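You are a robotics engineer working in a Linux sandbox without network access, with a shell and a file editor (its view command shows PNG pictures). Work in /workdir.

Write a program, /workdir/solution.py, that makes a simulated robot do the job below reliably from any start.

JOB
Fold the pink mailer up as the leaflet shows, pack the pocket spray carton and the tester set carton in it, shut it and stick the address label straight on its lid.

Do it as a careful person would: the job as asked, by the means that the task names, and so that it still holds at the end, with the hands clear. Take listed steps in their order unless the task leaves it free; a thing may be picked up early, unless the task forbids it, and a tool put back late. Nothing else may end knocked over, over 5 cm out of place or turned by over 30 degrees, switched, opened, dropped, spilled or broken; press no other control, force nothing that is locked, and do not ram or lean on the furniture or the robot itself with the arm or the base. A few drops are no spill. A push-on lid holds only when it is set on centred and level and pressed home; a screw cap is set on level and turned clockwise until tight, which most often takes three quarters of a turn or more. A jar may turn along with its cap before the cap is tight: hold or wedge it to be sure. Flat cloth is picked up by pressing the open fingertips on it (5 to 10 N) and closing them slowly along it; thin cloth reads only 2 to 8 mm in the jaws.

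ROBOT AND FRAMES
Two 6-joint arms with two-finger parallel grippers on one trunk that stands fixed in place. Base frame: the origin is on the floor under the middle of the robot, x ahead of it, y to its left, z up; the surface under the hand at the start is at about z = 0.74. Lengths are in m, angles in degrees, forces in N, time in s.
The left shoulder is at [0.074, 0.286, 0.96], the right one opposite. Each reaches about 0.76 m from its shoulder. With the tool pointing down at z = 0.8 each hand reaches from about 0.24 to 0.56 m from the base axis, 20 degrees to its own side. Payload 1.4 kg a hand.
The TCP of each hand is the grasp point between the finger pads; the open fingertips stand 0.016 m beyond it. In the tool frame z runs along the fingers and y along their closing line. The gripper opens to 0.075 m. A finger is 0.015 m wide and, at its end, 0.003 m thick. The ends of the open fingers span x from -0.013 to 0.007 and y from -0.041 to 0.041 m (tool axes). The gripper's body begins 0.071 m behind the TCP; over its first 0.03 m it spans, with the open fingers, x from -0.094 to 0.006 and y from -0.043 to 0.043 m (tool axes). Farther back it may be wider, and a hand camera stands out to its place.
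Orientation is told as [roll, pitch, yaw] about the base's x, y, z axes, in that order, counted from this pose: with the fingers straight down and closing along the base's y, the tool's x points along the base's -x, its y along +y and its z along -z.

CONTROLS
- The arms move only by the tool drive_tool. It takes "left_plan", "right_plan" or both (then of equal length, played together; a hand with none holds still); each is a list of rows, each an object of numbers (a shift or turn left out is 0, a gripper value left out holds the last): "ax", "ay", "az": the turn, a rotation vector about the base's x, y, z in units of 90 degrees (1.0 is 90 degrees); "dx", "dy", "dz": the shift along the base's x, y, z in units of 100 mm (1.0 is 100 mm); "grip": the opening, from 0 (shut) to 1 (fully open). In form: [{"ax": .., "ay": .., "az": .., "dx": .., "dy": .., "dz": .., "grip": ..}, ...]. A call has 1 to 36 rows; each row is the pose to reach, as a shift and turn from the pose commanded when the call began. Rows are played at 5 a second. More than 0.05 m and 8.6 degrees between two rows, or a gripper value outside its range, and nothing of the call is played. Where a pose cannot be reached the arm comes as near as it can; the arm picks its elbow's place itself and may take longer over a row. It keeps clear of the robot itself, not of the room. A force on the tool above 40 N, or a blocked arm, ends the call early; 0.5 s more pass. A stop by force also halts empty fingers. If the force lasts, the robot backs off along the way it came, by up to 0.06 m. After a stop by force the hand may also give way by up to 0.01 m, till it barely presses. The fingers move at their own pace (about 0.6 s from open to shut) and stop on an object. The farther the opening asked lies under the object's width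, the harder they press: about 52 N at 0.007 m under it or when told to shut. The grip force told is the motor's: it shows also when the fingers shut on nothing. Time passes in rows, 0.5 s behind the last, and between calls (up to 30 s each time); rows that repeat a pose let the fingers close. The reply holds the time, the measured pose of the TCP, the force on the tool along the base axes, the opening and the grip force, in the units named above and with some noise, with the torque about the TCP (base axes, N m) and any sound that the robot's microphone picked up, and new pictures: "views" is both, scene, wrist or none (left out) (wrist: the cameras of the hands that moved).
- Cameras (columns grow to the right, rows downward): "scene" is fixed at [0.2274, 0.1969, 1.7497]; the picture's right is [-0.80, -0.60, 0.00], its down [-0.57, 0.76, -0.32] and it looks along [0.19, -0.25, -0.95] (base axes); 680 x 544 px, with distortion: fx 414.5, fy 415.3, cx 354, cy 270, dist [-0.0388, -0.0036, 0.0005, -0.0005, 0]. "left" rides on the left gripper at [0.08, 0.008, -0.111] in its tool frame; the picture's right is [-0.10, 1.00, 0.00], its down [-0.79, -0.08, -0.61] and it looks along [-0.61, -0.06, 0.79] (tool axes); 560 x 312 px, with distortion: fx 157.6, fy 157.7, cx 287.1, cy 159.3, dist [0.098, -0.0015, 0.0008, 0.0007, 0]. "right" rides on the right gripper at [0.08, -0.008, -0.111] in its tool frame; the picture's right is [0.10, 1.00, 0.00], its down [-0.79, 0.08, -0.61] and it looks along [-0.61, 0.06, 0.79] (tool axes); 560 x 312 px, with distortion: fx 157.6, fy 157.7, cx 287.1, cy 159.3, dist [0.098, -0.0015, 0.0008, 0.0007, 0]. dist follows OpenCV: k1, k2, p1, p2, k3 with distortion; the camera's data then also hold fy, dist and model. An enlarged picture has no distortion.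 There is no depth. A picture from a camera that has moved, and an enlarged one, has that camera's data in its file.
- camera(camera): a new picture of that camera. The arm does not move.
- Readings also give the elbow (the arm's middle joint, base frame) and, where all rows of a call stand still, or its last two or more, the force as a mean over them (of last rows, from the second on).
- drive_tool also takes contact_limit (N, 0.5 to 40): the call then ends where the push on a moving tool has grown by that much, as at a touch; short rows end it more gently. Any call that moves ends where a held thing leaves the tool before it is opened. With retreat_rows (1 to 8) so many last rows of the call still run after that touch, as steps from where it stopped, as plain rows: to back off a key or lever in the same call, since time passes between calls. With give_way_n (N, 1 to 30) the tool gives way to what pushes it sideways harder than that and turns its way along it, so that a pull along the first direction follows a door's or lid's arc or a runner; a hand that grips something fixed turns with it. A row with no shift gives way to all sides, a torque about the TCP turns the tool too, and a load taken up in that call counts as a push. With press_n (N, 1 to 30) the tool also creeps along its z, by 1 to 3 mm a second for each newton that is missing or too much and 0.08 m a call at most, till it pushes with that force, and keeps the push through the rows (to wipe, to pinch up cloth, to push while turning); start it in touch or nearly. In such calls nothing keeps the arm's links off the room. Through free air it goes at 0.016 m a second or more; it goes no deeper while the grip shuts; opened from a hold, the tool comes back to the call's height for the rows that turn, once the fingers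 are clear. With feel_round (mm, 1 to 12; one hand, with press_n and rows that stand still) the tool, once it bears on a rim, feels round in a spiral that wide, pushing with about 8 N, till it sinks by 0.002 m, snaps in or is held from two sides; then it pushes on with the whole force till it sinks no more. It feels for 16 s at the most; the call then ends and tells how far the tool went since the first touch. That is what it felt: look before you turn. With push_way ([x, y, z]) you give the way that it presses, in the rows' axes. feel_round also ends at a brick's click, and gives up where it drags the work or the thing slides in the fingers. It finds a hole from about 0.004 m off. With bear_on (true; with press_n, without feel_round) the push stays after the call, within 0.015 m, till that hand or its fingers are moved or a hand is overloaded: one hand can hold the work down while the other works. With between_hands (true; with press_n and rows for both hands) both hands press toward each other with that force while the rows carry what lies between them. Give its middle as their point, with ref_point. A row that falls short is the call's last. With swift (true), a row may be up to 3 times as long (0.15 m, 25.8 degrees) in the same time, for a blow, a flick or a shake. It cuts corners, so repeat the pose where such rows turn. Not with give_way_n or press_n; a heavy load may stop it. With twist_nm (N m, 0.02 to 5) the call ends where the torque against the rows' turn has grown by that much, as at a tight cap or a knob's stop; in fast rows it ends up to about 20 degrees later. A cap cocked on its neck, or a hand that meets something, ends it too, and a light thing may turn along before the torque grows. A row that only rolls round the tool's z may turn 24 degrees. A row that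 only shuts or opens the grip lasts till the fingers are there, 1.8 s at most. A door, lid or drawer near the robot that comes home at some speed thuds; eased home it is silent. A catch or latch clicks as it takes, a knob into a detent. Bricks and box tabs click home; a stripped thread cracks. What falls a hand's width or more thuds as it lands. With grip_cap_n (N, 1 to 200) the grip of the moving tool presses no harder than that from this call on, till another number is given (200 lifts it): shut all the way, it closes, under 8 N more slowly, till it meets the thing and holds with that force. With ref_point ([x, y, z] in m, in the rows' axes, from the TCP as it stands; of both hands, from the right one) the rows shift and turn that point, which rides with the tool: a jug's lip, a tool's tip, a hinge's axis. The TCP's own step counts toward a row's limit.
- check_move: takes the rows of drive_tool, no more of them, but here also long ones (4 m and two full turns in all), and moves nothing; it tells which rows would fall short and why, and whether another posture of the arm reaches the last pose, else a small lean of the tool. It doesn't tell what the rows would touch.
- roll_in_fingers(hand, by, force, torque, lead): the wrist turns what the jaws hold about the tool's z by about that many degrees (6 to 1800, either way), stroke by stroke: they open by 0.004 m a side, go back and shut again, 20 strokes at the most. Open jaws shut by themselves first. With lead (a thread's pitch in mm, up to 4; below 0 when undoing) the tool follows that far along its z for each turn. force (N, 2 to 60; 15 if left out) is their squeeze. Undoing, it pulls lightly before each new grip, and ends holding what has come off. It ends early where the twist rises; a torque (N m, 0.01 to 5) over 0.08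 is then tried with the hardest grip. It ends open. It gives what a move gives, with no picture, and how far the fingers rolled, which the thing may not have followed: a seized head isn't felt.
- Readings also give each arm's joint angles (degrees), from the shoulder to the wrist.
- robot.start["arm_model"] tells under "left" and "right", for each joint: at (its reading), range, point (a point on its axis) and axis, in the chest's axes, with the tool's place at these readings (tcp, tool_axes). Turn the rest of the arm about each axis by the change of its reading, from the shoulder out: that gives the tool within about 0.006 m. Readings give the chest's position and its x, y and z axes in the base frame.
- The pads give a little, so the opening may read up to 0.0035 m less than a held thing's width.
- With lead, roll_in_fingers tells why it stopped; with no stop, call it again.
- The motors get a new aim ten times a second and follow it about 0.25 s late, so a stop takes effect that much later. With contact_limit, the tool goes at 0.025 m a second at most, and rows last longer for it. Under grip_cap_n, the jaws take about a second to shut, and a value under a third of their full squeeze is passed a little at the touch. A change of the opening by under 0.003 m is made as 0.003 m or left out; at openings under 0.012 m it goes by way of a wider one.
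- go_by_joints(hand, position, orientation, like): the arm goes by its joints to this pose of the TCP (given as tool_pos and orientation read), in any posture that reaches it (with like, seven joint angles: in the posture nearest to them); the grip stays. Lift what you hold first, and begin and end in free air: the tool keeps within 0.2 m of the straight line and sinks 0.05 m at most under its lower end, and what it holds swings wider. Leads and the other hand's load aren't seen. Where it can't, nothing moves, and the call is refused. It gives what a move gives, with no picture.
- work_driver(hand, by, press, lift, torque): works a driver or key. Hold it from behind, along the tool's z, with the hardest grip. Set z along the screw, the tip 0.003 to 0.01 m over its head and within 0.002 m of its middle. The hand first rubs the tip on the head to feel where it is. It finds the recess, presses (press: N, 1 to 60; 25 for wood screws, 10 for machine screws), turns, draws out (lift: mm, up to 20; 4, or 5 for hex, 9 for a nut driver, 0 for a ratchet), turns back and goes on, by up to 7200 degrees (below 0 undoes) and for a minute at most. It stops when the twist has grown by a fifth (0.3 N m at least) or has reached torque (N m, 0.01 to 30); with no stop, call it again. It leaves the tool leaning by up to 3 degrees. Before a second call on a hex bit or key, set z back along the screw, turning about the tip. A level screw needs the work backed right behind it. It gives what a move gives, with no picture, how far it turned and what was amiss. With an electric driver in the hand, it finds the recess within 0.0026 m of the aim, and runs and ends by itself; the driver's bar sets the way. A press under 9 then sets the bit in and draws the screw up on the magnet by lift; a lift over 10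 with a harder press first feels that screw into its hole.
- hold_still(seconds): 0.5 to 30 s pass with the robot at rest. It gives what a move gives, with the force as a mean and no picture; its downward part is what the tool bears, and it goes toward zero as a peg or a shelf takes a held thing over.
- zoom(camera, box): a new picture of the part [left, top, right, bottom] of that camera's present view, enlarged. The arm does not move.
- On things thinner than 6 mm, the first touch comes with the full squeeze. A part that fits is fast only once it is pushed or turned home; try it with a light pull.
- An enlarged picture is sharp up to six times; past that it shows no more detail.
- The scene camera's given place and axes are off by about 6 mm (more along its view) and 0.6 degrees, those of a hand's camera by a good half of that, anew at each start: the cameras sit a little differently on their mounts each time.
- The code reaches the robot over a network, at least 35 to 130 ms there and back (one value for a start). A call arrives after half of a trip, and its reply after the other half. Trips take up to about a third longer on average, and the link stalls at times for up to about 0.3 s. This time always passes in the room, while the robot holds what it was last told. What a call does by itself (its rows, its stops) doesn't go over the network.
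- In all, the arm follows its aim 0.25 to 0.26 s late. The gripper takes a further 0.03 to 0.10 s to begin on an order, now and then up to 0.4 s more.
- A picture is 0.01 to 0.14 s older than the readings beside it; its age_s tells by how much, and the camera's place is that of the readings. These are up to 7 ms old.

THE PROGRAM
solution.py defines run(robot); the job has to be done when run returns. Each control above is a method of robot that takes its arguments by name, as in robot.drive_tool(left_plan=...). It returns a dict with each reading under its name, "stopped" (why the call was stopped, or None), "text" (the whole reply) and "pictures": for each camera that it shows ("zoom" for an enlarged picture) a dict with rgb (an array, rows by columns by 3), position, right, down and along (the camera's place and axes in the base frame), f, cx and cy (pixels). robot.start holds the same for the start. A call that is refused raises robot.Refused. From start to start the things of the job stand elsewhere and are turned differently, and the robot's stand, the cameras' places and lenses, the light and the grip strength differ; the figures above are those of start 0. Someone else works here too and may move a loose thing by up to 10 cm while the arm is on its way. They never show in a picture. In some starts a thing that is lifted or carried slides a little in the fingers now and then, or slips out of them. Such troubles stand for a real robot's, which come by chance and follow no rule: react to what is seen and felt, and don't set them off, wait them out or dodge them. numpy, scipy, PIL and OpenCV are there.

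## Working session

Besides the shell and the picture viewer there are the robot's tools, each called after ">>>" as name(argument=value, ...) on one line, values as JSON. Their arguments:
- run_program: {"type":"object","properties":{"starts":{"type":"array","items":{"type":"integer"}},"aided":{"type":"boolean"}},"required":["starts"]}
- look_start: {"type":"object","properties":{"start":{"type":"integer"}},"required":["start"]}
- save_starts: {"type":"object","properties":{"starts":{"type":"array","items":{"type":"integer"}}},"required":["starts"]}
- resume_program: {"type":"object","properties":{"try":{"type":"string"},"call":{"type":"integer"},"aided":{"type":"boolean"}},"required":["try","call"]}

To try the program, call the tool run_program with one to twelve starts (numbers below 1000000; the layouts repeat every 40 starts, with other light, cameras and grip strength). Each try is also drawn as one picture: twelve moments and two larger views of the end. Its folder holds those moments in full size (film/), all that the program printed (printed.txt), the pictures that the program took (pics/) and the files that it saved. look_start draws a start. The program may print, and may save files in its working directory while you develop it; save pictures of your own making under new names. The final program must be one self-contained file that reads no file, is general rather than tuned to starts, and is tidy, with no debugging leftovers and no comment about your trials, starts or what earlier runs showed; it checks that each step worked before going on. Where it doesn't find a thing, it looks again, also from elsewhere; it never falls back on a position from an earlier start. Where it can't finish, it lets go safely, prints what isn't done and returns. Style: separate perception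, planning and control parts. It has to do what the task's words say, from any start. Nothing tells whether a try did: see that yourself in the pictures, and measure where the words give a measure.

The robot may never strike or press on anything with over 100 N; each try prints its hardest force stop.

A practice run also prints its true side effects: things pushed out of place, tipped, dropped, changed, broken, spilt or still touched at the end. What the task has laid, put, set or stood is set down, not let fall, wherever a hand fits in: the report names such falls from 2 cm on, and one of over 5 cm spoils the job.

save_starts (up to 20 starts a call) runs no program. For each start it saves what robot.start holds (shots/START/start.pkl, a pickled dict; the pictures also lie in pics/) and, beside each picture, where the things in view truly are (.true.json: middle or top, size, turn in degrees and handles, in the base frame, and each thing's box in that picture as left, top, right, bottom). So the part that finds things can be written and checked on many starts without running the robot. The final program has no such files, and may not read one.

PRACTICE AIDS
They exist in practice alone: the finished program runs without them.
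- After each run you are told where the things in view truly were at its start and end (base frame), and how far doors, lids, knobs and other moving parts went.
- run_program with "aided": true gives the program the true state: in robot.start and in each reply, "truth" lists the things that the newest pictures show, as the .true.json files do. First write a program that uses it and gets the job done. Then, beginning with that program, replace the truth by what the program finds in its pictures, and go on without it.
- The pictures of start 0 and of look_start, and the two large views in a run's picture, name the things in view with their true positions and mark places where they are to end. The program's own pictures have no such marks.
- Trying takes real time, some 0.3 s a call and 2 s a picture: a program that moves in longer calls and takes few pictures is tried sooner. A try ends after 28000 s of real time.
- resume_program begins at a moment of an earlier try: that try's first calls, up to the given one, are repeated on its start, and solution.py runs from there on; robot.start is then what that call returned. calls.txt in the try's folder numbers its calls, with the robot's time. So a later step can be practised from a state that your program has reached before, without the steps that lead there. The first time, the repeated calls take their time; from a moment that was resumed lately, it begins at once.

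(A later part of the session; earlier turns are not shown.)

View /workdir/runs/155_start18/snaps.png

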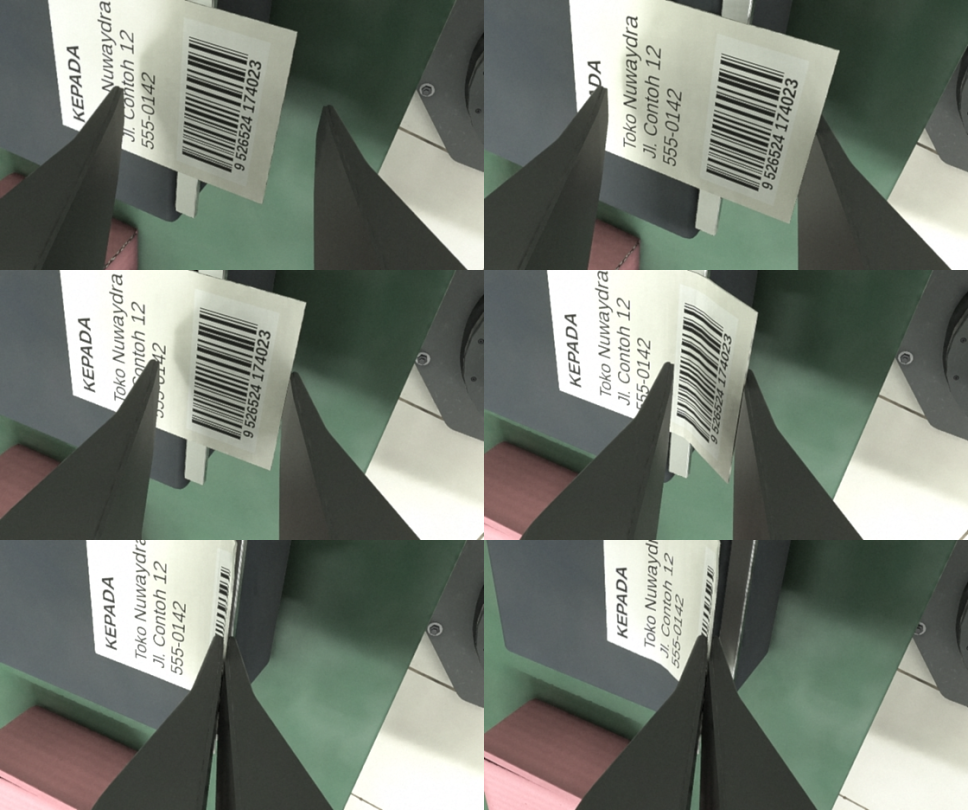

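```bash
cd /workdir && ls src dev | head -80 && wc -l src/*.py && cat src/j_steps.py
```

```text
dev:
dry.py
e1.py
e2.py
ed.py
env.py
harness.py
lay.py
lg.py
lib0.py
mk.py
mont.py
off.py
rect.py
state.py
vb.py
vb2.py
vb3.py
x1.py
x2.py
x3.py
x4.py
x5.py
x6.py
x7.py

src:
a_base.py
b_arm.py
c_see.py
e_plan.py
f_moves.py
f_places.py
g_ctrl.py
h_job.py
i_eyes.py
j_steps.py
k_run.py
   193 src/a_base.py
   154 src/b_arm.py
   523 src/c_see.py
   124 src/e_plan.py
   397 src/f_moves.py
   253 src/f_places.py
   250 src/g_ctrl.py
   107 src/h_job.py
   202 src/i_eyes.py
   413 src/j_steps.py
    14 src/k_run.py
  2630 total


# ============================================================== control: the steps

DRAG_FORCE = 13
CARTON_GRIP = 20
DOUBLE_WALL = 9
EAR_IN = 77
PRISED_LID = 4
SKIMMING = 2


class Handling(Eyes):
    """Taking hold of the mailer and the cartons and moving them about."""

    def __init__(self, robot):
        super().__init__(robot)
        self.berth = None

    def strayed(self):
        """Whether the mailer has left the place that it was brought to."""
        return apart(self.base, self.berth) > 30

    def hold(self, hand, place, path=None):
        """Press on the mailer's base, or pinch it at one of the GRIPS and slide it along `path` or to its berth."""
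        def way():
            steeper = steepening(self.base)
            return pinch_way(hand, place, self.folds, steeper) if place in GRIPS else hold_down_way(hand, steeper)

        if self.holds.get(hand, [None])[0] != place:
            self.park(OTHER[hand])
            stops = self.approach_mailer(hand, way)
            self.holds[hand] = place, (way()[0].tool - way()[1].tool)[:3, 3]
            self.go(hand, *stops)
        if place in GRIPS:
            self.require_card(hand)
            if path is not None or self.strayed():
                self.slide(hand, [self.berth] if path is None else path)
            self.go(hand, Stop(push=STEADYING))

    def slide(self, hand, path):
        """Take the pinched mailer through these poses."""
        held = inverse(self.base) @ self.rig[hand].aim.tool
        self.go(hand, Stop(), *(Stop(base @ held, speed=80) for base in path))
        self.base = self.berth = path[-1]
        self.require_card(hand)

    def require_card(self, hand):
        require(0.6 < self.rig[hand].gap < 5, 'the fingers missed the card')

    def route(self, stage, mover):
        """The path to a better place for a stage, with cartons cleared off it; None if this one will do."""
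        self.check_cartons()
        for _ in range(4):
            goal = stage.best_place(self.table, self.places)
            here, there = stage.rating(np.array([self.base, goal]), self.table, self.places)
            stays = here < there + (2.5 if apart(self.base, goal) > 15 else 25)
            path = self.base[None] if stays else plan_slide(mover, self.base, goal, self.table, self.places)
            swept = np.vstack([stage.swept(path[-1:]), mover.swept(path)])
            blocking = [name for name in CARTONS if name in self.places
                        and in_the_way(name, self.places[name], swept)]
            if not blocking:
                break
            self.insist(self.put_aside, blocking[0], swept)
        return path if len(path) > 1 else None

    def drag(self, path):
        """Press both hands on the flat blank and draw it along as much of a path as they can."""
        tools, pressed = plan_drag(path, self.table, self.obstacles()), UP * -DRAG_FORCE
        for hand in HANDS:
            self.travel(hand, Stop(pose(UP * 35) @ tools[hand][0], 0))
        landings, pulls = {}, {}
        for hand in HANDS:
            down, steps = Stop(tools[hand][0], speed=LANDING), np.diff(tools[hand][:, :3, 3], axis=0)
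            drags = steps / np.maximum(np.linalg.norm(steps, axis=1, keepdims=True), 3) * DRAG_FORCE / 2
            landings[hand] = [down.moved(UP * 16, speed=80), down, down.but(push=pressed)]
            pulls[hand] = [Stop(tool, push=pressed + drag, speed=70) for tool, drag in zip(tools[hand][1:], drags)]
        self.move(landings)
        with suppress(Failure):
            self.move(pulls, in_step=True)
            for _ in range(3):
                self.move({hand: [Stop(push=arm.aim.push + arm.push_for(arm.lag * (1, 1, 0)), rest=0.4)]
                           for hand, arm in self.rig.arms.items()})
            self.move({hand: [Stop(push=pressed)] for hand in HANDS})
        self.base = path[len(tools['left']) - 1]
        self.move({hand: [Stop(self.rig[hand].tool), Stop(pose(UP * 40) @ self.rig[hand].tool)] for hand in HANDS})

    def lay_out_blank(self):
        stage, mover = wall_stage(), Stage(LID_LEFT, {}, {}, np.array([(0, 41, 0)]) + BASE_CORNERS / 2)
        for _ in range(8):
            self.find_blank()
            path = self.route(stage, mover)
            if path is None:
                self.berth = self.base
                return
            self.drag(path)
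        raise Failure('the blank does not follow the hands')

    def bring(self, stage, hand, place):
        """Pinch the mailer and slide it to where there is room for a stage."""
        steeper = steepening(self.base)
        mover = Stage(stage.facing, self.folds, {hand: pinch_way(hand, place, self.folds, steeper)[-1:]})
        path = self.route(stage, mover)
        self.berth = self.base
        self.hold(hand, place, path)
        if steeper > 4:
            self.let_go(hand)

    def carton_room(self, name):
        return Room('left', hand_balls(CARTONS[name][1] + 20), self.obstacles(name) + mailer_blocks(self.base, self.folds))

    def draw_nearer(self, name):
        """Press on a carton that cannot be gripped where it lies, and slide it to a better place."""
        top = apply(self.places[name], UP * CARTONS[name][2])
        shift, rotation = plan_nudge(self.carton_room(name), self.table, top)
        pull = unit(shift)
        above, down, pressed = press_on(top, rotation, 7)
        self.travel('left', above.moved(UP * 15))
        self.go('left', above, down, pressed, pressed.moved(shift, push=pressed.push + pull * 3, speed=50),
                Stop(push=pressed.push))
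        self.places[name] = pose(shift) @ self.places[name]
        self.back_off('left', UP * 40)

    def get_within_reach(self, name, goal_of):
        for _ in range(4):
            if plan_carry(self.carton_room(name), name, self.places[name], goal_of())[0] > 0:
                break
            self.draw_nearer(name)
            self.look_at(name)

    def has_carton(self, name):
        return abs(self.rig['left'].gap - CARTONS[name][1]) < 6

    def pick_up(self, name, goal_of):
        """Lift a carton by a grip that suits its goal. Gives the tool in its axes, and the goal."""
        def plan():
            return plan_carry(self.carton_room(name), name, self.places[name], goal_of())

        def way():
            ease, held, _ = plan()
            require(ease >= 0, f'the {name} carton cannot be reached')
            grip = Stop(held, CARTONS[name][1] + 20, speed=50)
            return [grip.moved(UP * 35), grip.moved(UP * 24), grip]

        self.get_within_reach(name, goal_of)
        above, grip = self.approach('left', lambda: self.look_at(name), way, (SHAPES[name], self.places[name], {}))
        self.go('left', above, grip)
        self.go('left', Stop(gap=0, rest=1.2), grip_cap_n=CARTON_GRIP)
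        self.go('left', grip.moved(UP * 25, gap=0))
        return plan()[1:]

    @contextmanager
    def carrying(self, name, held):
        """The moves inside take a lifted carton to its goal, where it is let go; or else it is put back."""
        arm, origin = self.rig['left'], self.places.pop(name)
        arm.cargo = carton_balls(name, held)
        try:
            require(self.has_carton(name), f'the {name} carton slipped from the fingers')
            yield
        except Failure:
            self.places[name] = origin
            if self.has_carton(name):
                above, low = setting_way(origin, held, 25)
                self.travel('left', above)
                self.go('left', low)
            raise
        finally:
            arm.cargo = NO_BALLS
            self.go('left', Stop(gap=CARTONS[name][1] + 5, rest=0.6), grip_cap_n=FULL_GRIP)
            self.back_off('left', (arm.tool @ inverse(held))[:3, 2] * 80)

    def set_down(self, name, low):
        require(self.has_carton(name), f'the {name} carton slipped from the fingers')
        self.go('left', low)

    def put_aside(self, name, swept):
        self.park('right')
        self.look_at(name)
        self.get_within_reach(name, lambda: self.places[name])
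        spot = plan_parking(self.carton_room(name), name, self.table, self.places, swept)
        held, goal = self.pick_up(name, lambda: spot)
        with self.carrying(name, held):
            above, low = setting_way(pose(UP * 1.5) @ goal, held, 25)
            self.travel('left', above)
            self.set_down(name, low)
            self.places[name] = goal
        self.look_at(name)
        self.park('left')


class Job(Handling):
    """The steps of the leaflet. Each looks at what it has done and fails if that is not right."""

    def __init__(self, robot):
        super().__init__(robot)
        self.label_grip = None

    def raise_back_wall(self):
        flat = self.folds.get('back', 0) < 10
        self.hold('right', 'base')
        if flat and self.strayed():
            self.lay_out_blank()
            self.hold('right', 'base')
        self.look('left')
        with self.folding(['scene', 'right'], ['back'], WALLS_UP['back'], range(0, 101, 4)):
            if flat:
                loosen, pinch, swing = prise_way()
                self.work('left', loosen)
                self.play('left', [stop.moved(UP * (SKIMMING - self.rig['left'].lag[2])) for stop in pinch])
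                self.require_card('left')
                self.folds['lid'] = PRISED_LID
                self.play('left', swing + back_wall_way())
            else:
                self.work('left', back_wall_way())
        require(self.folds['back'] > 70, 'the back wall does not stand')

    def get_under_front_wall(self, under):
        """The left hand tilts the mailer by its lid for the right one, and then holds it down."""
        self.hold('left', 'lid')
        tilt, standing = tilt_way(self.folds, steepening(self.base)), self.folds
        self.folds = {**standing, 'back': 88}
        self.look('right')
        self.travel('right', under[0].placed(self.base))
        self.play('left', tilt)
        self.play('right', under[1:])
        self.play('left', tilt[-2:0:-1])
        self.let_go('left')
        self.work('left', hold_down_way('left', steepening(self.base)))
        self.folds = {**standing, 'back': standing['back'] - 6}
        self.holds['left'] = 'base', UP * 14

    def raise_front_wall(self):
        under, rise, bend = front_wall_way()
        with self.folding(['scene', 'right'], ['front'], WALLS_UP['front'], range(0, 101, 4)):
            if self.folds.get('front', 0) < 25:
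                self.get_under_front_wall(under)
            else:
                self.hold('left', 'base')
                self.work('right', under)
            self.play('right', rise)
            self.play('left', step_back_way(steepening(self.base)))
            self.holds['left'] = 'base', vec(0, -18, 22)
            self.play('right', bend)
            self.folds.update(FRONT_EARS_SPRUNG)
        require(self.folds['front'] > 72, 'the front wall does not stand')

    def fold_ear(self, hand, wall):
        ear = f'{wall} ear{MARK[hand]}'
        self.hold(OTHER[hand], 'lid' if (hand, wall) == ('right', 'back') else 'front')
        self.look(hand)
        with self.folding([hand], [ear], 90, range(0, 125, 5)):
            self.work(hand, ear_way(hand, wall))
        require(self.folds[ear] > EAR_IN, f'a {wall} ear does not stay in')

    def fold_ears(self, hand):
        front, back = (f'{wall} ear{MARK[hand]}' for wall in ('front', 'back'))
        if self.folds.get(front, 0) < EAR_IN:
            self.fold_ear(hand, 'front')
        if self.folds.get(back, 0) < EAR_IN:
            self.fold_ear(hand, 'back')
            self.measure([hand], [front], range(0, 125, 5), 20)
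        if self.folds[front] < EAR_IN:
            self.fold_ear(hand, 'front')

    def scoop_side_flap(self, hand):
        """The other hand lifts the mailer, so that this one gets under the flap."""
        holder, (way, lifts) = OTHER[hand], scoop_way(hand)
        held = self.rig[holder].aim
        loose = held.but(push=(0, 0, 0), speed=80)
        self.travel(hand, way[0].placed(self.base))
        self.go(holder, loose, loose.moved(UP * lifts[0]))
        self.play(hand, way[1:2])
        self.move({holder: [loose.moved(UP * lift, speed=200) for lift in lifts[2:]],
                   hand: [stop.placed(self.base).but(speed=200) for stop in way[2:]]}, in_step=True)
        self.go(holder, loose.but(speed=LANDING), held.moved(self.base[:3, 1] * -2 * (hand == 'right')))
        self.require_card(holder)

    def seat_tab(self, hand):
        """Lean on the inner wall, then free the outer one: the pad drags the tab into its slot."""
        holder, arm = OTHER[hand], self.rig[hand]
        outward = self.base[:3, 0] * -SIDE[hand]
        held, leaning = self.rig[holder].aim, Stop(arm.tool, push=outward * 7.5 + arm.tool[:3, 2] * 6 - UP * 5)
        self.move({hand: [leaning], holder: [Stop(push=outward * -4 - UP * 12)]})
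        self.go(hand, leaning.moved(outward * 4 - UP * 2, gap=15, rest=0.8))
        self.move({hand: [Stop(arm.tool)], holder: [held]})
        self.go(hand, Stop(gap=24, rest=0.4))
        self.back_off(hand, arm.tool[:3, 2] * -75)

    def roll_side_wall(self, hand):
        flap = [name + MARK[hand] for name in ('outer', 'top', 'inner')]
        self.hold(OTHER[hand], 'lid' if hand == 'right' else 'front')
        self.look(hand)
        self.rig.heard = ''
        curled = self.folds.get(flap[0], 0) > 20
        *roll, squeeze = roll_way(hand, curled)
        with self.folding([hand], flap, 90, (0, 25, 50, 90)):
            if curled:
                self.work(hand, roll)
            else:
                self.scoop_side_flap(hand)
                self.play(hand, roll)
            self.play(hand, [squeeze])
            if self.rig[hand].gap > DOUBLE_WALL:
                self.play(hand, [*roll[-2:], squeeze])
            require(self.rig[hand].gap > CARD * 2, 'the fingers missed the side wall')
            self.seat_tab(hand)
        require(self.folds[flap[0]] > 80, 'a side wall does not stay up')
        self.folds.update(side_folded(hand))

    def lock_side_wall(self, hand):
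        if 'click' not in self.rig.heard:
            self.hold(OTHER[hand], 'lid' if hand == 'right' else 'front')
            self.look(hand)
            self.work(hand, click_way(hand))
        require('click' in self.rig.heard, 'a side wall does not lock')
        self.park(hand)

    def pack(self, name):
        self.park('right')
        self.look('left')
        self.look_at(name)
        if not in_tray(name, self.places[name], self.base):
            held, goal = self.pick_up(name, lambda: packed_place(name, self.base))
            goal = inverse(self.base) @ goal
            with self.carrying(name, held):
                self.set_down(name, *self.approach_mailer('left', lambda: setting_way(goal, held, 70), True))
                self.places[name] = self.base @ pose(goal[:3, 3] * (1, 1, 0) + UP * RESTING_HEIGHT[name])
            self.look_at(name)
        require(in_tray(name, self.places[name], self.base), f'the {name} carton is not in the mailer')
        del self.places[name]

    def fold_wing(self, hand):
        wing = 'wing' + MARK[hand]
        self.hold(OTHER[hand], 'tuck')
        self.look(hand)
        with self.folding([hand], [wing], 100, range(0, 135, 5), 130):
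            self.work(hand, wing_way(hand))
        require(self.folds[wing] > 85, 'a wing does not stay in')
        self.park(hand)

    def fold_tuck(self, hand):
        self.hold(hand, 'tuck')
        with self.folding([hand], ['tuck'], 48, range(0, 95, 5), 170):
            self.work(OTHER[hand], anchor_way(OTHER[hand]))
            self.holds[OTHER[hand]] = 'rim', UP * 30
            self.play(hand, tuck_way(hand))
            del self.holds[hand]
            self.park(OTHER[hand])
        require(self.folds['tuck'] > 25, 'the tuck flap does not stay bent')

    def shut_lid(self, hand):
        way = self.approach_mailer(hand, lambda: lid_way(hand, self.folds))
        with self.folding([hand], ['lid'], 90, range(0, 95, 5), 50):
            self.go(hand, *way, grip_cap_n=10)
            self.go(hand, Stop(), grip_cap_n=FULL_GRIP)
            self.folds.update(SHUT)
        if self.folds['lid'] < 66:
            self.folds.update({'tuck': 55, 'wing+': 100, 'wing-': 100})
        require(self.folds['lid'] > 84, 'the lid does not stay shut')
        self.park(hand)

    def take_label(self):
        self.look('right')
        self.go('right', *self.approach('right', lambda: self.look_at('label'), self.label_grip.take_way))

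    def lay_label(self):
        arm, way = self.rig['right'], [stop.placed(LABEL_SPOT) for stop in self.label_grip.lay_way()]
        arm.cargo = self.label_grip.label_balls()
        hover, *rest = self.approach_mailer('right', lambda: way, True)
        arm.cargo = NO_BALLS
        self.go('right', hover)
        shift = self.look_at_hovering_label()
        self.go('right', *(stop.moved(shift) for stop in [hover, *rest]))

    def press_label(self):
        self.go('right', *self.approach('right', self.look_at_lid, smooth_way))
        label = self.look_at_lid()[1]
        require(on_lid(inverse(self.base) @ label), 'the label does not lie straight on the lid')

    def get_ready(self):
        self.insist(self.calibrate, HIGH_LOOKS)
        self.find_things()
        self.insist(self.lay_out_blank)
        self.insist(self.calibrate, CLOSE_LOOKS)

    def fold_walls(self):
        self.insist(self.raise_back_wall, tries=5)
        self.insist(self.raise_front_wall)

    def fold_sides(self):
        for hand in ('right', 'left'):
            self.insist(self.bring, side_stage(hand), OTHER[hand], 'front')
            self.insist(self.fold_ears, hand, tries=4)
            self.insist(self.roll_side_wall, hand)
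            self.insist(self.lock_side_wall, hand)
        self.folds.update(TRAY)

    def pack_cartons(self):
        for name in CARTONS:
            self.insist(self.pack, name, tries=4)

    def shut(self):
        hand, self.label_grip = plan_finish(self.table, self.places['label'])
        self.insist(self.bring, lid_stage(hand, self.label_grip), OTHER[hand], 'tuck')
        self.insist(self.fold_wing, hand)
        self.insist(self.fold_wing, OTHER[hand])
        self.insist(self.fold_tuck, hand)
        self.insist(self.shut_lid, hand)

    def label(self):
        self.insist(self.take_label)
        self.insist(self.lay_label, tries=1)
        self.insist(self.press_label, tries=2)
```

```bash
cd /workdir && grep -n "LabelGrip" -r src | head; sed -n '/^BITE\|^HOVER\|class LabelGrip/,$p' src/f_moves.py; cat src/i_eyes.py
```

```text
src/f_moves.py:334:class LabelGrip:
src/f_places.py:121:                grip = LabelGrip(slope, askew, flip)
src/f_places.py:128:            options.append((cost, LabelGrip(slope, askew, flip)))
BITE = 16.0
HOVER = 16.0
LABEL_SPOT = pose((20, 2, WALL + CARD))
FAR_EDGE = vec(0, LABEL[1] / 2, 0)
LABEL_HOVERING = pose(UP * HOVER) @ LABEL_SPOT @ about(FAR_EDGE, (-52, 0, 0))


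class LabelGrip:
    """A pinch on the label's free end by fingers that come `askew`; ways are in the label's axes."""

    LAYING_SLOPE = 48

    def __init__(self, slope, askew, flip):
        self.slope, self.askew, self.flip = slope, askew, flip
        z = vec(sind(askew), cosd(askew), 0)
        x = np.cross(UP, z) * flip
        self.axes = np.stack([x, np.cross(z, x), z], 1)

    def at(self, v, w, slope, gap=0.0, **more):
        """The stop with the lower fingertip at this place and the label's end bent up by `slope`."""
        return touch(vec(0, v, w), turn((-slope, 0, 0)) @ self.axes, gap, -self.flip * gap / 2,
                     **{'speed': 30, **more})

    def take_way(self):
        """Come up under the free end and shut the jaws while it bends up; then peel it off."""
        slope = self.slope
        end, gap = 14 * cosd(slope) - LABEL[1] / 2, min(25 / cosd(slope), FULL_GAP)
        depth = min(17, gap * cosd(slope) - 5)
        clear = self.at(end - 15, -depth, slope, gap)
        return [clear.moved(UP * 45), clear, self.at(end + 3, -depth, slope, gap), self.at(end + 5, -3, slope, 26),
                self.at(end + 9, 4, slope, 12, speed=15), self.at(end + 14, 10, slope, speed=10, rest=0.8),
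                *(self.at(v, w, slope) for v, w in ((-15, 25), (-8, 50), (0, 85)))]

    def label_balls(self):
        """Balls in tool axes that fill the label in the jaws."""
        spots = [(u, v, 0) for u in (-20, 0, 20) for v in (0, 20, 40, 58)]
        return np.c_[apply(inverse(self.at(0, 0, 0).tool), spots), [16] * len(spots)]

    def lay_way(self):
        """Set the far edge down and lower the rest about it; then peel the lower finger off the glue.

        Meanwhile the upper finger holds the label on the lid."""
        free = LABEL[1] - BITE
        end = LABEL[1] / 2 - free

        def hinged(angle, lift=0):
            return self.at(LABEL[1] / 2 - free * cosd(angle), free * sind(angle) + lift, self.LAYING_SLOPE)

        def holding(gap, force, w=0, **more):
            return touch(vec(0, end + 23, w), turn((-96, 0, 0)) @ self.axes, gap, self.flip * gap / 2,
                         push=UP * -force, **{'speed': 15, **more})

        return [hinged(50, 35), hinged(50, HOVER), hinged(50, 5), *map(hinged, (40, 25, 10, 4)),
                self.at(end, 4, self.LAYING_SLOPE, 24, rest=0.6), self.at(end - 5, 5, 72, 26), holding(30, 0, 2),
                holding(30, 7, rest=0.4), holding(56, 7, speed=8, rest=0.6), holding(56, 0),
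                holding(56, 0, 40, speed=60)]


def smooth_way():
    """Press the laid label down spot by spot, from its far end on."""
    way = []
    for v in (32, 16, 0, -16, -32):
        above, down, pressed = press_on(vec(0, v, 1), stance('right', 0, 15), 7)
        way += [stop.but(gap=34) for stop in (above, down, pressed.but(rest=0.6), down, above.but(speed=60))]
    return way


def on_lid(label):
    """Whether a label at this pose in the mailer's axes lies straight and wholly on the lid."""
    corners = apply(label, SHAPES['label'].faces['top'].outline)
    return abs(wrap(yaw_of(label), 180)) < 6 and (abs(corners[:, :2]) < (WING_U, HALF_V + 3)).all()


# ============================================================== control: looking

FINGERTIP_BOX = (200, 100, 380, 200)
HIGH_LOOKS = [(170, 0, 10, 0), (70, 15, 10, -60)]
CLOSE_LOOKS = [(50, 0, 10, 0), (50, 45, 10, 0), (60, 15, 25, 20), (60, 10, 0, -70), (110, 10, 5, 0)]
SEARCH_SPOTS = [(480, 60), (480, 300), (330, 330), (600, 200)]


class Eyes(Hands):
    """Looking for things, and finding out how far the robot is from what it reads."""

    def __init__(self, robot):
        super().__init__(robot)
        self.survey = Survey(self.rig)
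        self.overviews = [self.rig.placed(*entry) for entry in robot.start['pictures'].items()]

    def look_from(self, hand, spot, height, inward, forward, yaw):
        rotation = lean(hand, inward, forward, yaw)
        tool = tip_at(spot + UP * height - rotation[:, 2] * (1, 1, 0) * 40, rotation)
        self.travel(hand, Stop(within_reach(hand, tool), FULL_GAP))
        return self.rig.view(hand)

    def find(self, shape, yaws, views, hands, height=TABLE, least=0.5):
        """Search the whole table in these pictures, then with the hands' cameras until the thing is there."""
        for hand, (x, y) in [(None, (0, 0))] + [(hand, spot) for spot in SEARCH_SPOTS for hand in hands]:
            if hand:
                views = [self.look_from(hand, vec(x, SIDE[hand] * y, TABLE), 200, 0, 12, 0)]
                self.park(hand)
            rough, score = search(views, shape, yaws, height=height) if views else (None, 0)
            if score > least:
                return refine(views, shape, rough)[0]
        raise Failure(f'the {shape.colour} thing is nowhere to be seen')

    def overview(self):
        """The scene camera's picture with both hands out of the way."""
        self.park(*HANDS)
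        self.overviews.append(self.rig.view('scene'))
        return self.overviews[-1]

    def find_blank(self):
        self.base = self.find(MAILER, range(0, 360, 6), [self.overview()], HANDS)

    def calibrate(self, looks):
        """Picture the flat blank from the scene camera and from several poses of each hand."""
        survey, rough = self.survey, looks is HIGH_LOOKS
        self.find_blank()
        survey.blank_lies_at(self.base)
        rim = MAILER.points('outline', self.base, {})
        survey.add_picture(self.rig.view('scene', self.overviews[-1].box_round(rim)), True)
        for hand in HANDS:
            used = 0
            for k, look in enumerate(looks):
                view = self.look_from(hand, apply(survey.blank, (0, 20, 0)), *look)
                used += survey.add_picture(view, rough)
                if rough:
                    self.overviews.append(view)
                elif k % 3 == 0:
                    survey.add_fingertips(self.rig.view(hand, FINGERTIP_BOX))
                survey.settle()
            self.park(hand)
            require(used >= len(looks) / 2, f'the {hand} camera does not make out the blank')
        self.base, after = survey.blank, locate([self.overview()], MAILER, survey.blank)
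        if after and apart(after[0], self.base) > 8:
            survey.forget_placing()
            raise Failure('the blank was moved')

    def find_thing(self, name, views):
        if name == 'label':
            self.places[name] = self.find(SHAPES[name], range(-180, 0, 9), views, ['right'], TABLE + FEEDER[2], 0.72)
        else:
            self.places[name] = self.find(SHAPES[name], range(0, 180, 9), views, ['left'])

    def find_things(self):
        for view in self.overviews:
            self.rig.place_again(view)
        for name in SHAPES:
            self.find_thing(name, self.overviews)
        self.look_at('label')
        self.table = Table(self.overviews, self.obstacles() + mailer_blocks(self.base, {}))

    def loose_folds(self):
        """The creases that may have sprung a little, with the degrees by which they may be off."""
        if self.folds.get('inner-', 0) > 80:
            return {'lid': 3, **{name: 6 for name in ('tuck', 'wing+', 'wing-') if name in self.folds}}
        walls = FRONT_EARS_SPRUNG if self.folds.get('inner+', 0) > 80 else WALLS_UP
        return {name: 3 for name in walls if name in self.folds}

    def view_of(self, hand, point, *lean_of_hand):
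        self.let_go(hand)
        self.travel(hand, Stop(plan_look(self.room(hand), point, *lean_of_hand), FULL_GAP))
        return self.rig.view(hand)

    def mailer_view(self, camera, height=20):
        middle, crosswise = self.base[:3, 3] + UP * height, abs(self.base[0, 0])
        if camera == 'left' and crosswise > 0.7 and 'right' not in self.holds:
            return self.view_of(camera, middle + (-110, -40, 0), 5)
        if camera in HANDS:
            return self.view_of(camera, middle + (-55 * crosswise, SIDE[camera] * 50, 0), 35)
        surroundings = apply(self.base, np.c_[arc((0, 0), 250, 0, 330, 12), np.zeros(12)])
        return self.rig.view('scene', self.overview().box_round(surroundings))

    def spot_mailer(self, views):
        found = locate(views, MAILER, self.base, self.folds, self.loose_folds())
        if found:
            self.base, self.folds = found
        return bool(found)

    def look(self, hand):
        """Find the mailer anew with this hand's camera, if need be with the scene camera's help."""
        if not self.spot_mailer([self.mailer_view(hand)]):
            self.park(hand)
            views = [self.rig.view('scene'), self.look_from(hand, self.base[:3, 3], 300, 20, 12, 0)]
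            require(self.spot_mailer(views) and self.spot_mailer([self.mailer_view(hand)]),
                    'the mailer is not where it was')
        return MAILER, self.base, self.folds

    def measure(self, cameras, creases, angles, height):
        views = [self.mailer_view(camera, height) for camera in cameras]
        fit = fit_fold(views, self.base, self.folds, self.loose_folds(), creases, angles)
        require(agreement(views, MAILER, *fit) > 0.5, 'the mailer is not where it was')
        self.base, self.folds = fit

    @contextmanager
    def folding(self, cameras, creases, aim, angles, height=20):
        """Whether the moves inside go well or not, the creases that they bend are measured afterwards."""
        try:
            yield
        except Failure:
            self.stand_clear()
        self.folds = {**self.folds, **dict.fromkeys(creases, aim)}
        self.measure(cameras, creases, angles, height)

    def look_at(self, name):
        """Find a carton or the label anew from close by; search the table if it is gone."""
        hand, shape = 'right' if name == 'label' else 'left', SHAPES[name]
        for attempt in range(4):
            place = self.places[name]
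            view = self.view_of(hand, place[:3, 3], 10 * attempt)
            view.clear &= 1 - view.cover([apply(panel_frames(self.base, self.folds)['front'], PANELS['front'].outline)])
            found = locate([view], shape, place)
            if found:
                self.places[name] = found[0]
                if apart(found[0], place) < 40:
                    return shape, found[0], {}
            else:
                self.find_thing(name, [self.overview()] * (attempt % 2 == 0))
        raise Failure(f'the {name} cannot be made out')

    def check_cartons(self):
        """Look again at those of the waiting cartons that seem to have been moved."""
        waiting = [name for name in CARTONS if name in self.places]
        views = [self.rig.view('scene')] if waiting else []
        for name in waiting:
            if agreement(views, SHAPES[name], self.places[name]) < -0.2:
                self.look_at(name)
                self.park('left')

    def look_at_hovering_label(self):
        """The level shift that puts the far edge of the label in the jaws over its place on the lid."""
        shape, meant = SHAPES['label'], self.base @ LABEL_HOVERING
        view = self.rig.view('scene', self.overviews[-1].box_round(apply(self.base, BASE_CORNERS * 1.4 + UP * WALL)))
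        found, _, agreed = refine([view], shape, meant, reach=20)
        view.clear &= 1 - view.cover([apply(found, shape.faces['top'].outline * 1.2)])
        base = refine([view], MAILER, self.base, self.folds)[0]
        self.dbg = agreed, view, found, base
        return (apply(base @ LABEL_HOVERING, FAR_EDGE) - apply(found, FAR_EDGE)) * (1, 1, 0) * (agreed > 12)

    def look_at_lid(self):
        """Find the label that lies on the shut mailer, and the mailer under it."""
        for inward in (0, 25):
            meant = self.base @ LABEL_SPOT
            views = [self.view_of('right', meant[:3, 3], inward)]
            found = locate(views, SHAPES['label'], meant)
            if found:
                bases = self.base, found[0] @ inverse(LABEL_SPOT)
                self.base = max((refine(views, MAILER, base, self.folds) for base in bases),
                                key=lambda fit: fit[2])[0]
                return SHAPES['label'], found[0], {}
        raise Failure('the label is not seen on the lid')

    def approach(self, hand, sight, way_of, seen=None):
        """Go to the start of a way that is given in a thing's axes, and give the rest of it.

        `sight` looks at the thing, unless it was just `seen`, and again if it seems moved on arrival."""
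        before = None
        for _ in range(4):
            shape, place, folds = seen or sight()
            way = way_of()
            self.travel(hand, way[0].placed(place))
            view = self.rig.view(hand)
            if (before is not None and apart(before, place) < 6) or not was_moved([view], shape, place, folds):
                if shape is not MAILER:
                    place = refine_with_height(view, shape, place)
                return [stop.placed(place) for stop in way[1:]]
            before, seen = place, None
        raise Failure('a thing does not lie still')

    def approach_mailer(self, hand, way_of, looked=False):
        seen = (MAILER, self.base, self.folds) if looked else None
        return self.approach(hand, lambda: self.look(hand), way_of, seen)
```

```bash
cd /workdir && cat src/g_ctrl.py src/h_job.py src/k_run.py; cat dev/x2.py
```

```text
# ============================================================== control

ROWS_PER_SECOND = 5
ROWS_PER_CALL = 36
JOINT_STIFFNESS = vec(80, 80, 80, 10, 10, 10)
JOINT_FRICTION = vec(0.3, 0.5, 0.35, 0.25, 0.15, 0.08)
UNSEEN_GIVE = 0.1
MOST_GIVE = 15
MOST_LAG = 102
TURN_SPEED = 36
SHORTFALL = 0.035
NO_BALLS = np.zeros((0, 4))


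def missed_by(text):
    return max(map(float, re.findall(r'short by ([\d.]+) m', text)), default=0)


class Arm:
    """One arm: what its motors read, what it was told, and how far both are from the truth."""

    def __init__(self, hand):
        self.hand = hand
        self.offsets = np.zeros(6)
        self.mount = np.zeros(6)
        self.sag = np.zeros(6)
        self.cargo = NO_BALLS
        self.reading = self.joints = self.gap = self.command = self.aim = None
        self.command_guessed = False

    def balls(self, gap):
        """The balls in tool axes that fill the hand and what it carries."""
        return np.vstack([hand_balls(gap), self.cargo])

    def update(self, reply):
        hand = self.hand
        angles = Rotation.from_euler('xyz', reply[hand + '_orientation'], degrees=True)
        self.reading = pose(vec(*reply[hand + '_tool_pos']) * 1000, angles.as_matrix() @ DOWN)
        self.gap, self.joints = reply[hand + '_finger_gap'] * 1000, reply[hand + '_joint angles']

    def relax(self):
        """Take the measured pose as the commanded one, as the robot does after a stop."""
        self.command, self.command_guessed = self.reading, False
        self.aim = Stop(self.tool, self.aim.gap if self.aim else min(self.gap, FULL_GAP))

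    def fall_short(self, by):
        """The robot has held its command back by so many millimetres, but does not tell which way."""
        shift, swing = (self.command - self.reading)[:3, 3], turn_of((self.command @ inverse(self.reading))[:3, :3])
        part = max(0, 1 - by / max(np.linalg.norm(shift), 1))
        self.command = pose(self.reading[:3, 3] + shift * part, turn(swing * part) @ self.reading[:3, :3])
        self.aim, self.command_guessed = Stop(self.tool, self.aim.gap), True

    def recalibrate(self, offsets, mount):
        self.offsets, self.mount = offsets, mount
        self.aim = Stop(self.shifted(self.command, offsets - self.sag), self.aim.gap)

    def learn_sag(self, rate=0.6):
        """In free air, what the joints lag behind their aim is made up for from now on."""
        if joint_room(self.hand, self.reading) > 2:
            self.sag = np.clip(self.sag + rate * self.give, -2, 2)

    def shifted(self, tool, offsets):
        joints = joints_for(self.hand, tool)
        return tool_pose(self.hand, joints + offsets) @ inverse(tool_pose(self.hand, joints)) @ tool

    @property
    def give(self):
        """How far the joints lie behind their command because of a load."""
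        return joints_for(self.hand, self.command) - joints_for(self.hand, self.reading) - self.sag

    @property
    def tool(self):
        return self.shifted(self.reading, self.offsets - UNSEEN_GIVE * self.give)

    @property
    def tip(self):
        return apply(self.tool, TIP)

    @property
    def lag(self):
        """How far the fingertips are from where they were sent."""
        return apply(self.aim.tool, TIP) - self.tip

    @property
    def load(self):
        """The force that the fingertips exert, from how far the soft joints give way."""
        torques = JOINT_STIFFNESS * np.radians(self.give)
        slopes = tip_slopes(self.hand, joints_for(self.hand, self.reading)) / JOINT_FRICTION
        return np.linalg.lstsq(slopes.T, torques / JOINT_FRICTION, rcond=None)[0]

    def push_for(self, shift):
        """The added force that moves the fingertips by `shift` under an unchanged load."""
        slopes = tip_slopes(self.hand, joints_for(self.hand, self.reading))
        return np.linalg.solve(slopes / JOINT_STIFFNESS @ slopes.T, shift / 1000)

    def command_for(self, stop):
        joints, give = joints_for(self.hand, stop.tool), 0
        if stop.push.any():
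            slopes = tip_slopes(self.hand, joints)
            give = np.degrees(stop.push @ slopes / JOINT_STIFFNESS) * (1 + UNSEEN_GIVE)
            lag = 1000 * np.linalg.norm(slopes @ np.radians(give))
            give /= max(1, np.linalg.norm(give) / MOST_GIVE, lag / MOST_LAG)
        return self.shifted(stop.tool, nearest_in_range(self.hand, joints + give + self.sag - self.offsets) - joints)

    def legs(self, stops, least=None):
        """For each stop, the stops that lead there, one for each row and no fewer than `least` says."""
        here, legs = self.aim, []
        for stop, fewest in zip(stops, least or [1] * len(stops)):
            rows = []
            there = stop.but(tool=here.tool if stop.tool is None else stop.tool,
                             gap=here.gap if stop.gap is None else stop.gap)
            start, end = apply(here.tool, TIP), apply(there.tool, TIP)
            swing = turn_of(there.tool[:3, :3] @ here.tool[:3, :3].T)
            first, last = self.command_for(here), self.command_for(there)
            count = int(np.ceil(max(
                ROWS_PER_SECOND * np.linalg.norm(end - start) / there.speed,
                ROWS_PER_SECOND * np.linalg.norm(swing) / TURN_SPEED,
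                np.linalg.norm(there.push - here.push) / 3,
                np.linalg.norm((last - first)[:3, 3]) / 42,
                np.linalg.norm(turn_of(last[:3, :3] @ first[:3, :3].T)) / 7.8, fewest) - 0.01))
            for part in np.arange(1, count + 1) / count:
                rows.append(Stop(
                    tip_at(start + (end - start) * part, turn(swing * part) @ here.tool[:3, :3]),
                    here.gap + (there.gap - here.gap) * part,
                    here.push + (there.push - here.push) * part))
            legs.append(rows + rows[-1:] * round(there.rest * ROWS_PER_SECOND))
            here = there
        return legs

    def plan(self, rows):
        """The rows as drive_tool takes them."""
        keys = ('dx', 'dy', 'dz', 'ax', 'ay', 'az', 'grip')
        plan, swing = [], vec(0, 0, 0)
        for row in rows:
            command = self.command_for(row)
            before, swing = swing, turn_of(command[:3, :3] @ self.command[:3, :3].T)
            if np.linalg.norm(swing - before) > 180:
                swing = swing - 360 * unit(swing)
            values = *(command - self.command)[:3, 3] / 100, *swing / 90, np.clip(row.gap / FULL_GAP, 0, 1)
            plan.append(dict(zip(keys, map(float, values))))
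        return plan


class Rig:
    """Both arms and the cameras, in true millimetres."""

    def __init__(self, robot):
        self.robot = robot
        self.arms = {hand: Arm(hand) for hand in HANDS}
        self.scene_place = vec(*robot.start['pictures']['scene']['position']) * 1000
        self.scene_error = np.eye(4)
        self.gains = {camera: white_balance(picture['rgb'])
                      for camera, picture in robot.start['pictures'].items()}
        self.heard = ''
        self.take(robot.start)
        for arm in self.arms.values():
            arm.relax()

    def __getitem__(self, hand):
        return self.arms[hand]

    def take(self, reply):
        for hand, arm in self.arms.items():
            if hand + '_tool_pos' in reply:
                arm.update(reply)
        self.heard += reply['text']
        return reply

    def move(self, ways, in_step=False, resumes=6, **options):
        """Play each hand's stops, `in_step` stop by stop; False if that was cut short."""
        least = None
        if in_step:
            least = [max(map(len, pair)) for pair in zip(*(self[hand].legs(ways[hand]) for hand in HANDS))]
        rows = {hand: sum(self[hand].legs(stops, least), []) for hand, stops in ways.items()}
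        count = max(map(len, rows.values()))
        rows = {hand: way + way[-1:] * (count - len(way)) for hand, way in rows.items()}
        for first in range(0, count, ROWS_PER_CALL):
            plans = {hand + '_plan': self[hand].plan(way[first:first + ROWS_PER_CALL])
                     for hand, way in rows.items()}
            try:
                reply = self.take(self.robot.drive_tool(**plans, **options))
            except self.robot.Refused:
                return False
            text, stopped = reply['text'], reply['stopped']
            cut = re.search(r'(?:stopped in|the arm can:) row (\d+)', stopped or text)
            played = min(count, first + (int(cut[1]) if cut else ROWS_PER_CALL))
            for hand, way in rows.items():
                self[hand].aim, self[hand].command = way[played - 1], self[hand].command_for(way[played - 1])
            if cut or stopped:
                rest = {hand: rows.get(hand, [])[played:] or [arm.aim] for hand, arm in self.arms.items()}
                short = missed_by(text)
                for hand, arm in self.arms.items():
                    if stopped:
                        arm.relax()
                    elif hand + ' hand out of reach' in text:
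                        arm.fall_short(short * 1000)
                if not stopped and played == count:
                    return short < SHORTFALL
                harmless = 'held thing left' in stopped if stopped else short < SHORTFALL
                return harmless and resumes > 0 and self.move(rest, resumes=resumes - 1, **options)
        return True

    def confirm_command(self, hand):
        """In free air, give a command that is only guessed at outright."""
        arm = self[hand]
        if arm.command_guessed:
            angles = Rotation.from_matrix(arm.command[:3, :3] @ DOWN.T).as_euler('xyz', degrees=True)
            with suppress(self.robot.Refused):
                self.take(self.robot.go_by_joints(hand=hand, position=(arm.command[:3, 3] / 1000).tolist(),
                                                  orientation=angles.tolist(), like=list(arm.joints)))
                arm.command_guessed = False

    def would_miss(self, hand, stops):
        """By how many metres the robot would keep the hand from these stops."""
        picked = stops[::-(len(stops) // ROWS_PER_CALL + 1)][::-1]
        try:
            text = self.robot.check_move(**{hand + '_plan': self[hand].plan(picked)})['text']
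        except self.robot.Refused:
            return 0.001
        return max(0.001, missed_by(text)) if 'fall short' in text else 0

    def view(self, camera, box=None):
        """A new picture, placed where its camera truly is as far as that is known."""
        if box is None:
            picture = self.robot.camera(camera=camera)['pictures'][camera]
        else:
            picture = self.robot.zoom(camera=camera, box=[int(b) for b in box])['pictures']['zoom']
        return self.placed(camera, picture)

    def placed(self, camera, picture):
        view = View(picture, self.gains[camera])
        if camera == 'scene':
            view.frame = self.scene_error @ view.told
        else:
            arm = self[camera]
            view.hand, view.reading, view.gap = camera, arm.reading, arm.gap
            view.frame = camera_place(view, arm.tool, arm.mount)
        for hand, arm in self.arms.items():
            view.hide_behind(*whole_arm_balls(hand, arm.tool, arm.balls(arm.gap)))
        return view

    def place_again(self, view):
        """Put an earlier picture where the newest calibration says that it was taken."""
        if view.hand:
            arm = self[view.hand]
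            view.frame = camera_place(view, arm.shifted(view.reading, arm.offsets), arm.mount)
        else:
            view.frame = self.scene_error @ view.told


# ============================================================== control: the job

FULL_GRIP = 200


class Hands:
    """Moves of the two hands about the mailer and the other things."""

    def __init__(self, robot):
        self.rig = Rig(robot)
        self.base = None
        self.folds = {}
        self.table = None
        self.places = {}
        self.holds = {}

    def move(self, ways, **options):
        require(self.rig.move(ways, **options), 'a hand was stopped on its way')

    def go(self, hand, *stops, **options):
        self.move({hand: list(stops)}, **options)

    def obstacles(self, *left_out):
        blocks = [thing_block(name, place) for name, place in self.places.items() if name not in left_out]
        return blocks + [self.table] * (self.table is not None)

    def room(self, hand, gap=FULL_GAP):
        other = self.rig[OTHER[hand]]
        blocks = [TABLE_TOP, *self.obstacles()]
        if self.base is not None:
            blocks += mailer_blocks(self.base, self.folds)
        return Room(hand, self.rig[hand].balls(gap), blocks, arm_balls(
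            other.hand, other.aim.tool[None], np.vstack([GUARD_BALL, hand_balls(other.gap)])),
            self.table if len(self.rig[hand].cargo) else None)

    def travel(self, hand, goal):
        """Through free air to a stop."""
        arm = self.rig[hand]
        gap = arm.aim.gap if goal.gap is None or len(arm.cargo) else goal.gap
        room = self.room(hand, max(gap, arm.gap))
        best = np.inf, None
        for path in plan_travel(room, arm.aim.tool, goal.tool)[:6]:
            gaps = np.interp(range(len(path)), (len(path) * 0.3, len(path) * 0.7), (arm.aim.gap, gap))
            way = [Stop(tool, opening, speed=190) for tool, opening in zip(path, gaps)] + [Stop(goal.tool, gap)]
            best = min(best, (self.rig.would_miss(hand, way), way), key=lambda option: option[0])
            if best[0] == 0:
                break
        require(best[0] < SHORTFALL, f'the {hand} hand cannot get where it is needed')
        self.go(hand, *best[1])
        arm.learn_sag()

    def park(self, *hands):
        for hand in hands:
            self.let_go(hand)
            goal = plan_rest(hand, self.rig.scene_place)
            if np.linalg.norm((self.rig[hand].aim.tool - goal)[:3, 3]) > 5:
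                self.travel(hand, Stop(goal))
            self.rig.confirm_command(hand)

    def play(self, hand, way, **options):
        self.go(hand, *(stop.placed(self.base) for stop in way), **options)

    def work(self, hand, way, **options):
        """Go to the start of a way that is given in the mailer's axes and follow it."""
        self.travel(hand, way[0].placed(self.base))
        self.play(hand, way[1:], **options)

    def back_off(self, hand, shift):
        """Ease the push, then draw back."""
        here = Stop(self.rig[hand].tool)
        self.go(hand, here, here.moved(shift))

    def let_go(self, hand):
        """Free the mailer from a hand that pinches it or presses on it."""
        if hand in self.holds:
            place, way_back = self.holds.pop(hand)
            here = Stop(self.rig[hand].tool)
            self.go(hand, here, *[here.but(gap=44, rest=0.4)] * (place in GRIPS),
                    here.moved(self.base[:3, :3] @ way_back, speed=100))

    def stand_clear(self):
        """Take the load off both hands, free them and park them."""
        for hand in HANDS:
            arm = self.rig[hand]
            arm.cargo = NO_BALLS
            with suppress(Failure):
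                cramped = Room(hand, hand_balls(arm.gap), []).clearances(arm.tool[None]).min() < 30
                self.go(hand, Stop(about(arm.tip, (0, 15 * cramped, 0)) @ arm.tool), grip_cap_n=FULL_GRIP)
                pinches = arm.aim.gap < arm.gap - 0.5
                if hand not in self.holds and (pinches or self.room(hand).clearances(arm.tool[None]).min() < 5):
                    self.go(hand, Stop(gap=min(arm.gap + 14, FULL_GAP), rest=0.4))
                    self.back_off(hand, UP * 15 - arm.tool[:3, 2] * 50)
        for hand in HANDS * 2:
            with suppress(Failure):
                self.park(hand)

    def insist(self, step, *details, tries=3):
        """Do a step, which checks its own result, until it has worked."""
        for attempt in range(1, tries + 1):
            try:
                return step(*details)
            except Failure:
                if attempt == tries:
                    raise
                self.stand_clear()


def run(robot):
    job = Job(robot)
    to_do = {'laying out the blank': job.get_ready, 'raising the front and back walls': job.fold_walls,
             'folding the side walls': job.fold_sides, 'packing the cartons': job.pack_cartons,
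             'shutting the lid': job.shut, 'sticking on the label': job.label}
    try:
        for name in list(to_do):
            to_do[name]()
            del to_do[name]
    except (Failure, robot.Refused) as trouble:
        print(f'Stopped because {trouble}. Not done: {", ".join(to_do)}.')
    job.stand_clear()
def run(robot):
    job = begin(robot); watch(job); OPT['stop'] = True
    g = job.label_grip = plan_finish(job.table, job.places['label'])[1]; a = job.rig['right']; print(g.slope, g.askew, g.flip)
    job.look('right')
    way = job.approach('right', lambda: job.look_at('label'), g.take_way)
    ref = way[0].tool @ inverse(g.take_way()[1].tool); print(apply(inverse(job.places['label']), ref[:3, 3]))
    def show(tag):
        low = apply(inverse(ref), apply(a.tool, TIP + (0, -g.flip * a.gap / 2, 0)))
        print(tag, low, 'lag', ref[:3, :3].T @ a.lag, 'F', ref[:3, :3].T @ a.load, f'g{a.gap:.0f}'); snap(job, 'right', box=(235, 110, 345, 195))
    for k in range(6): job.go('right', way[k]); show(k)
```

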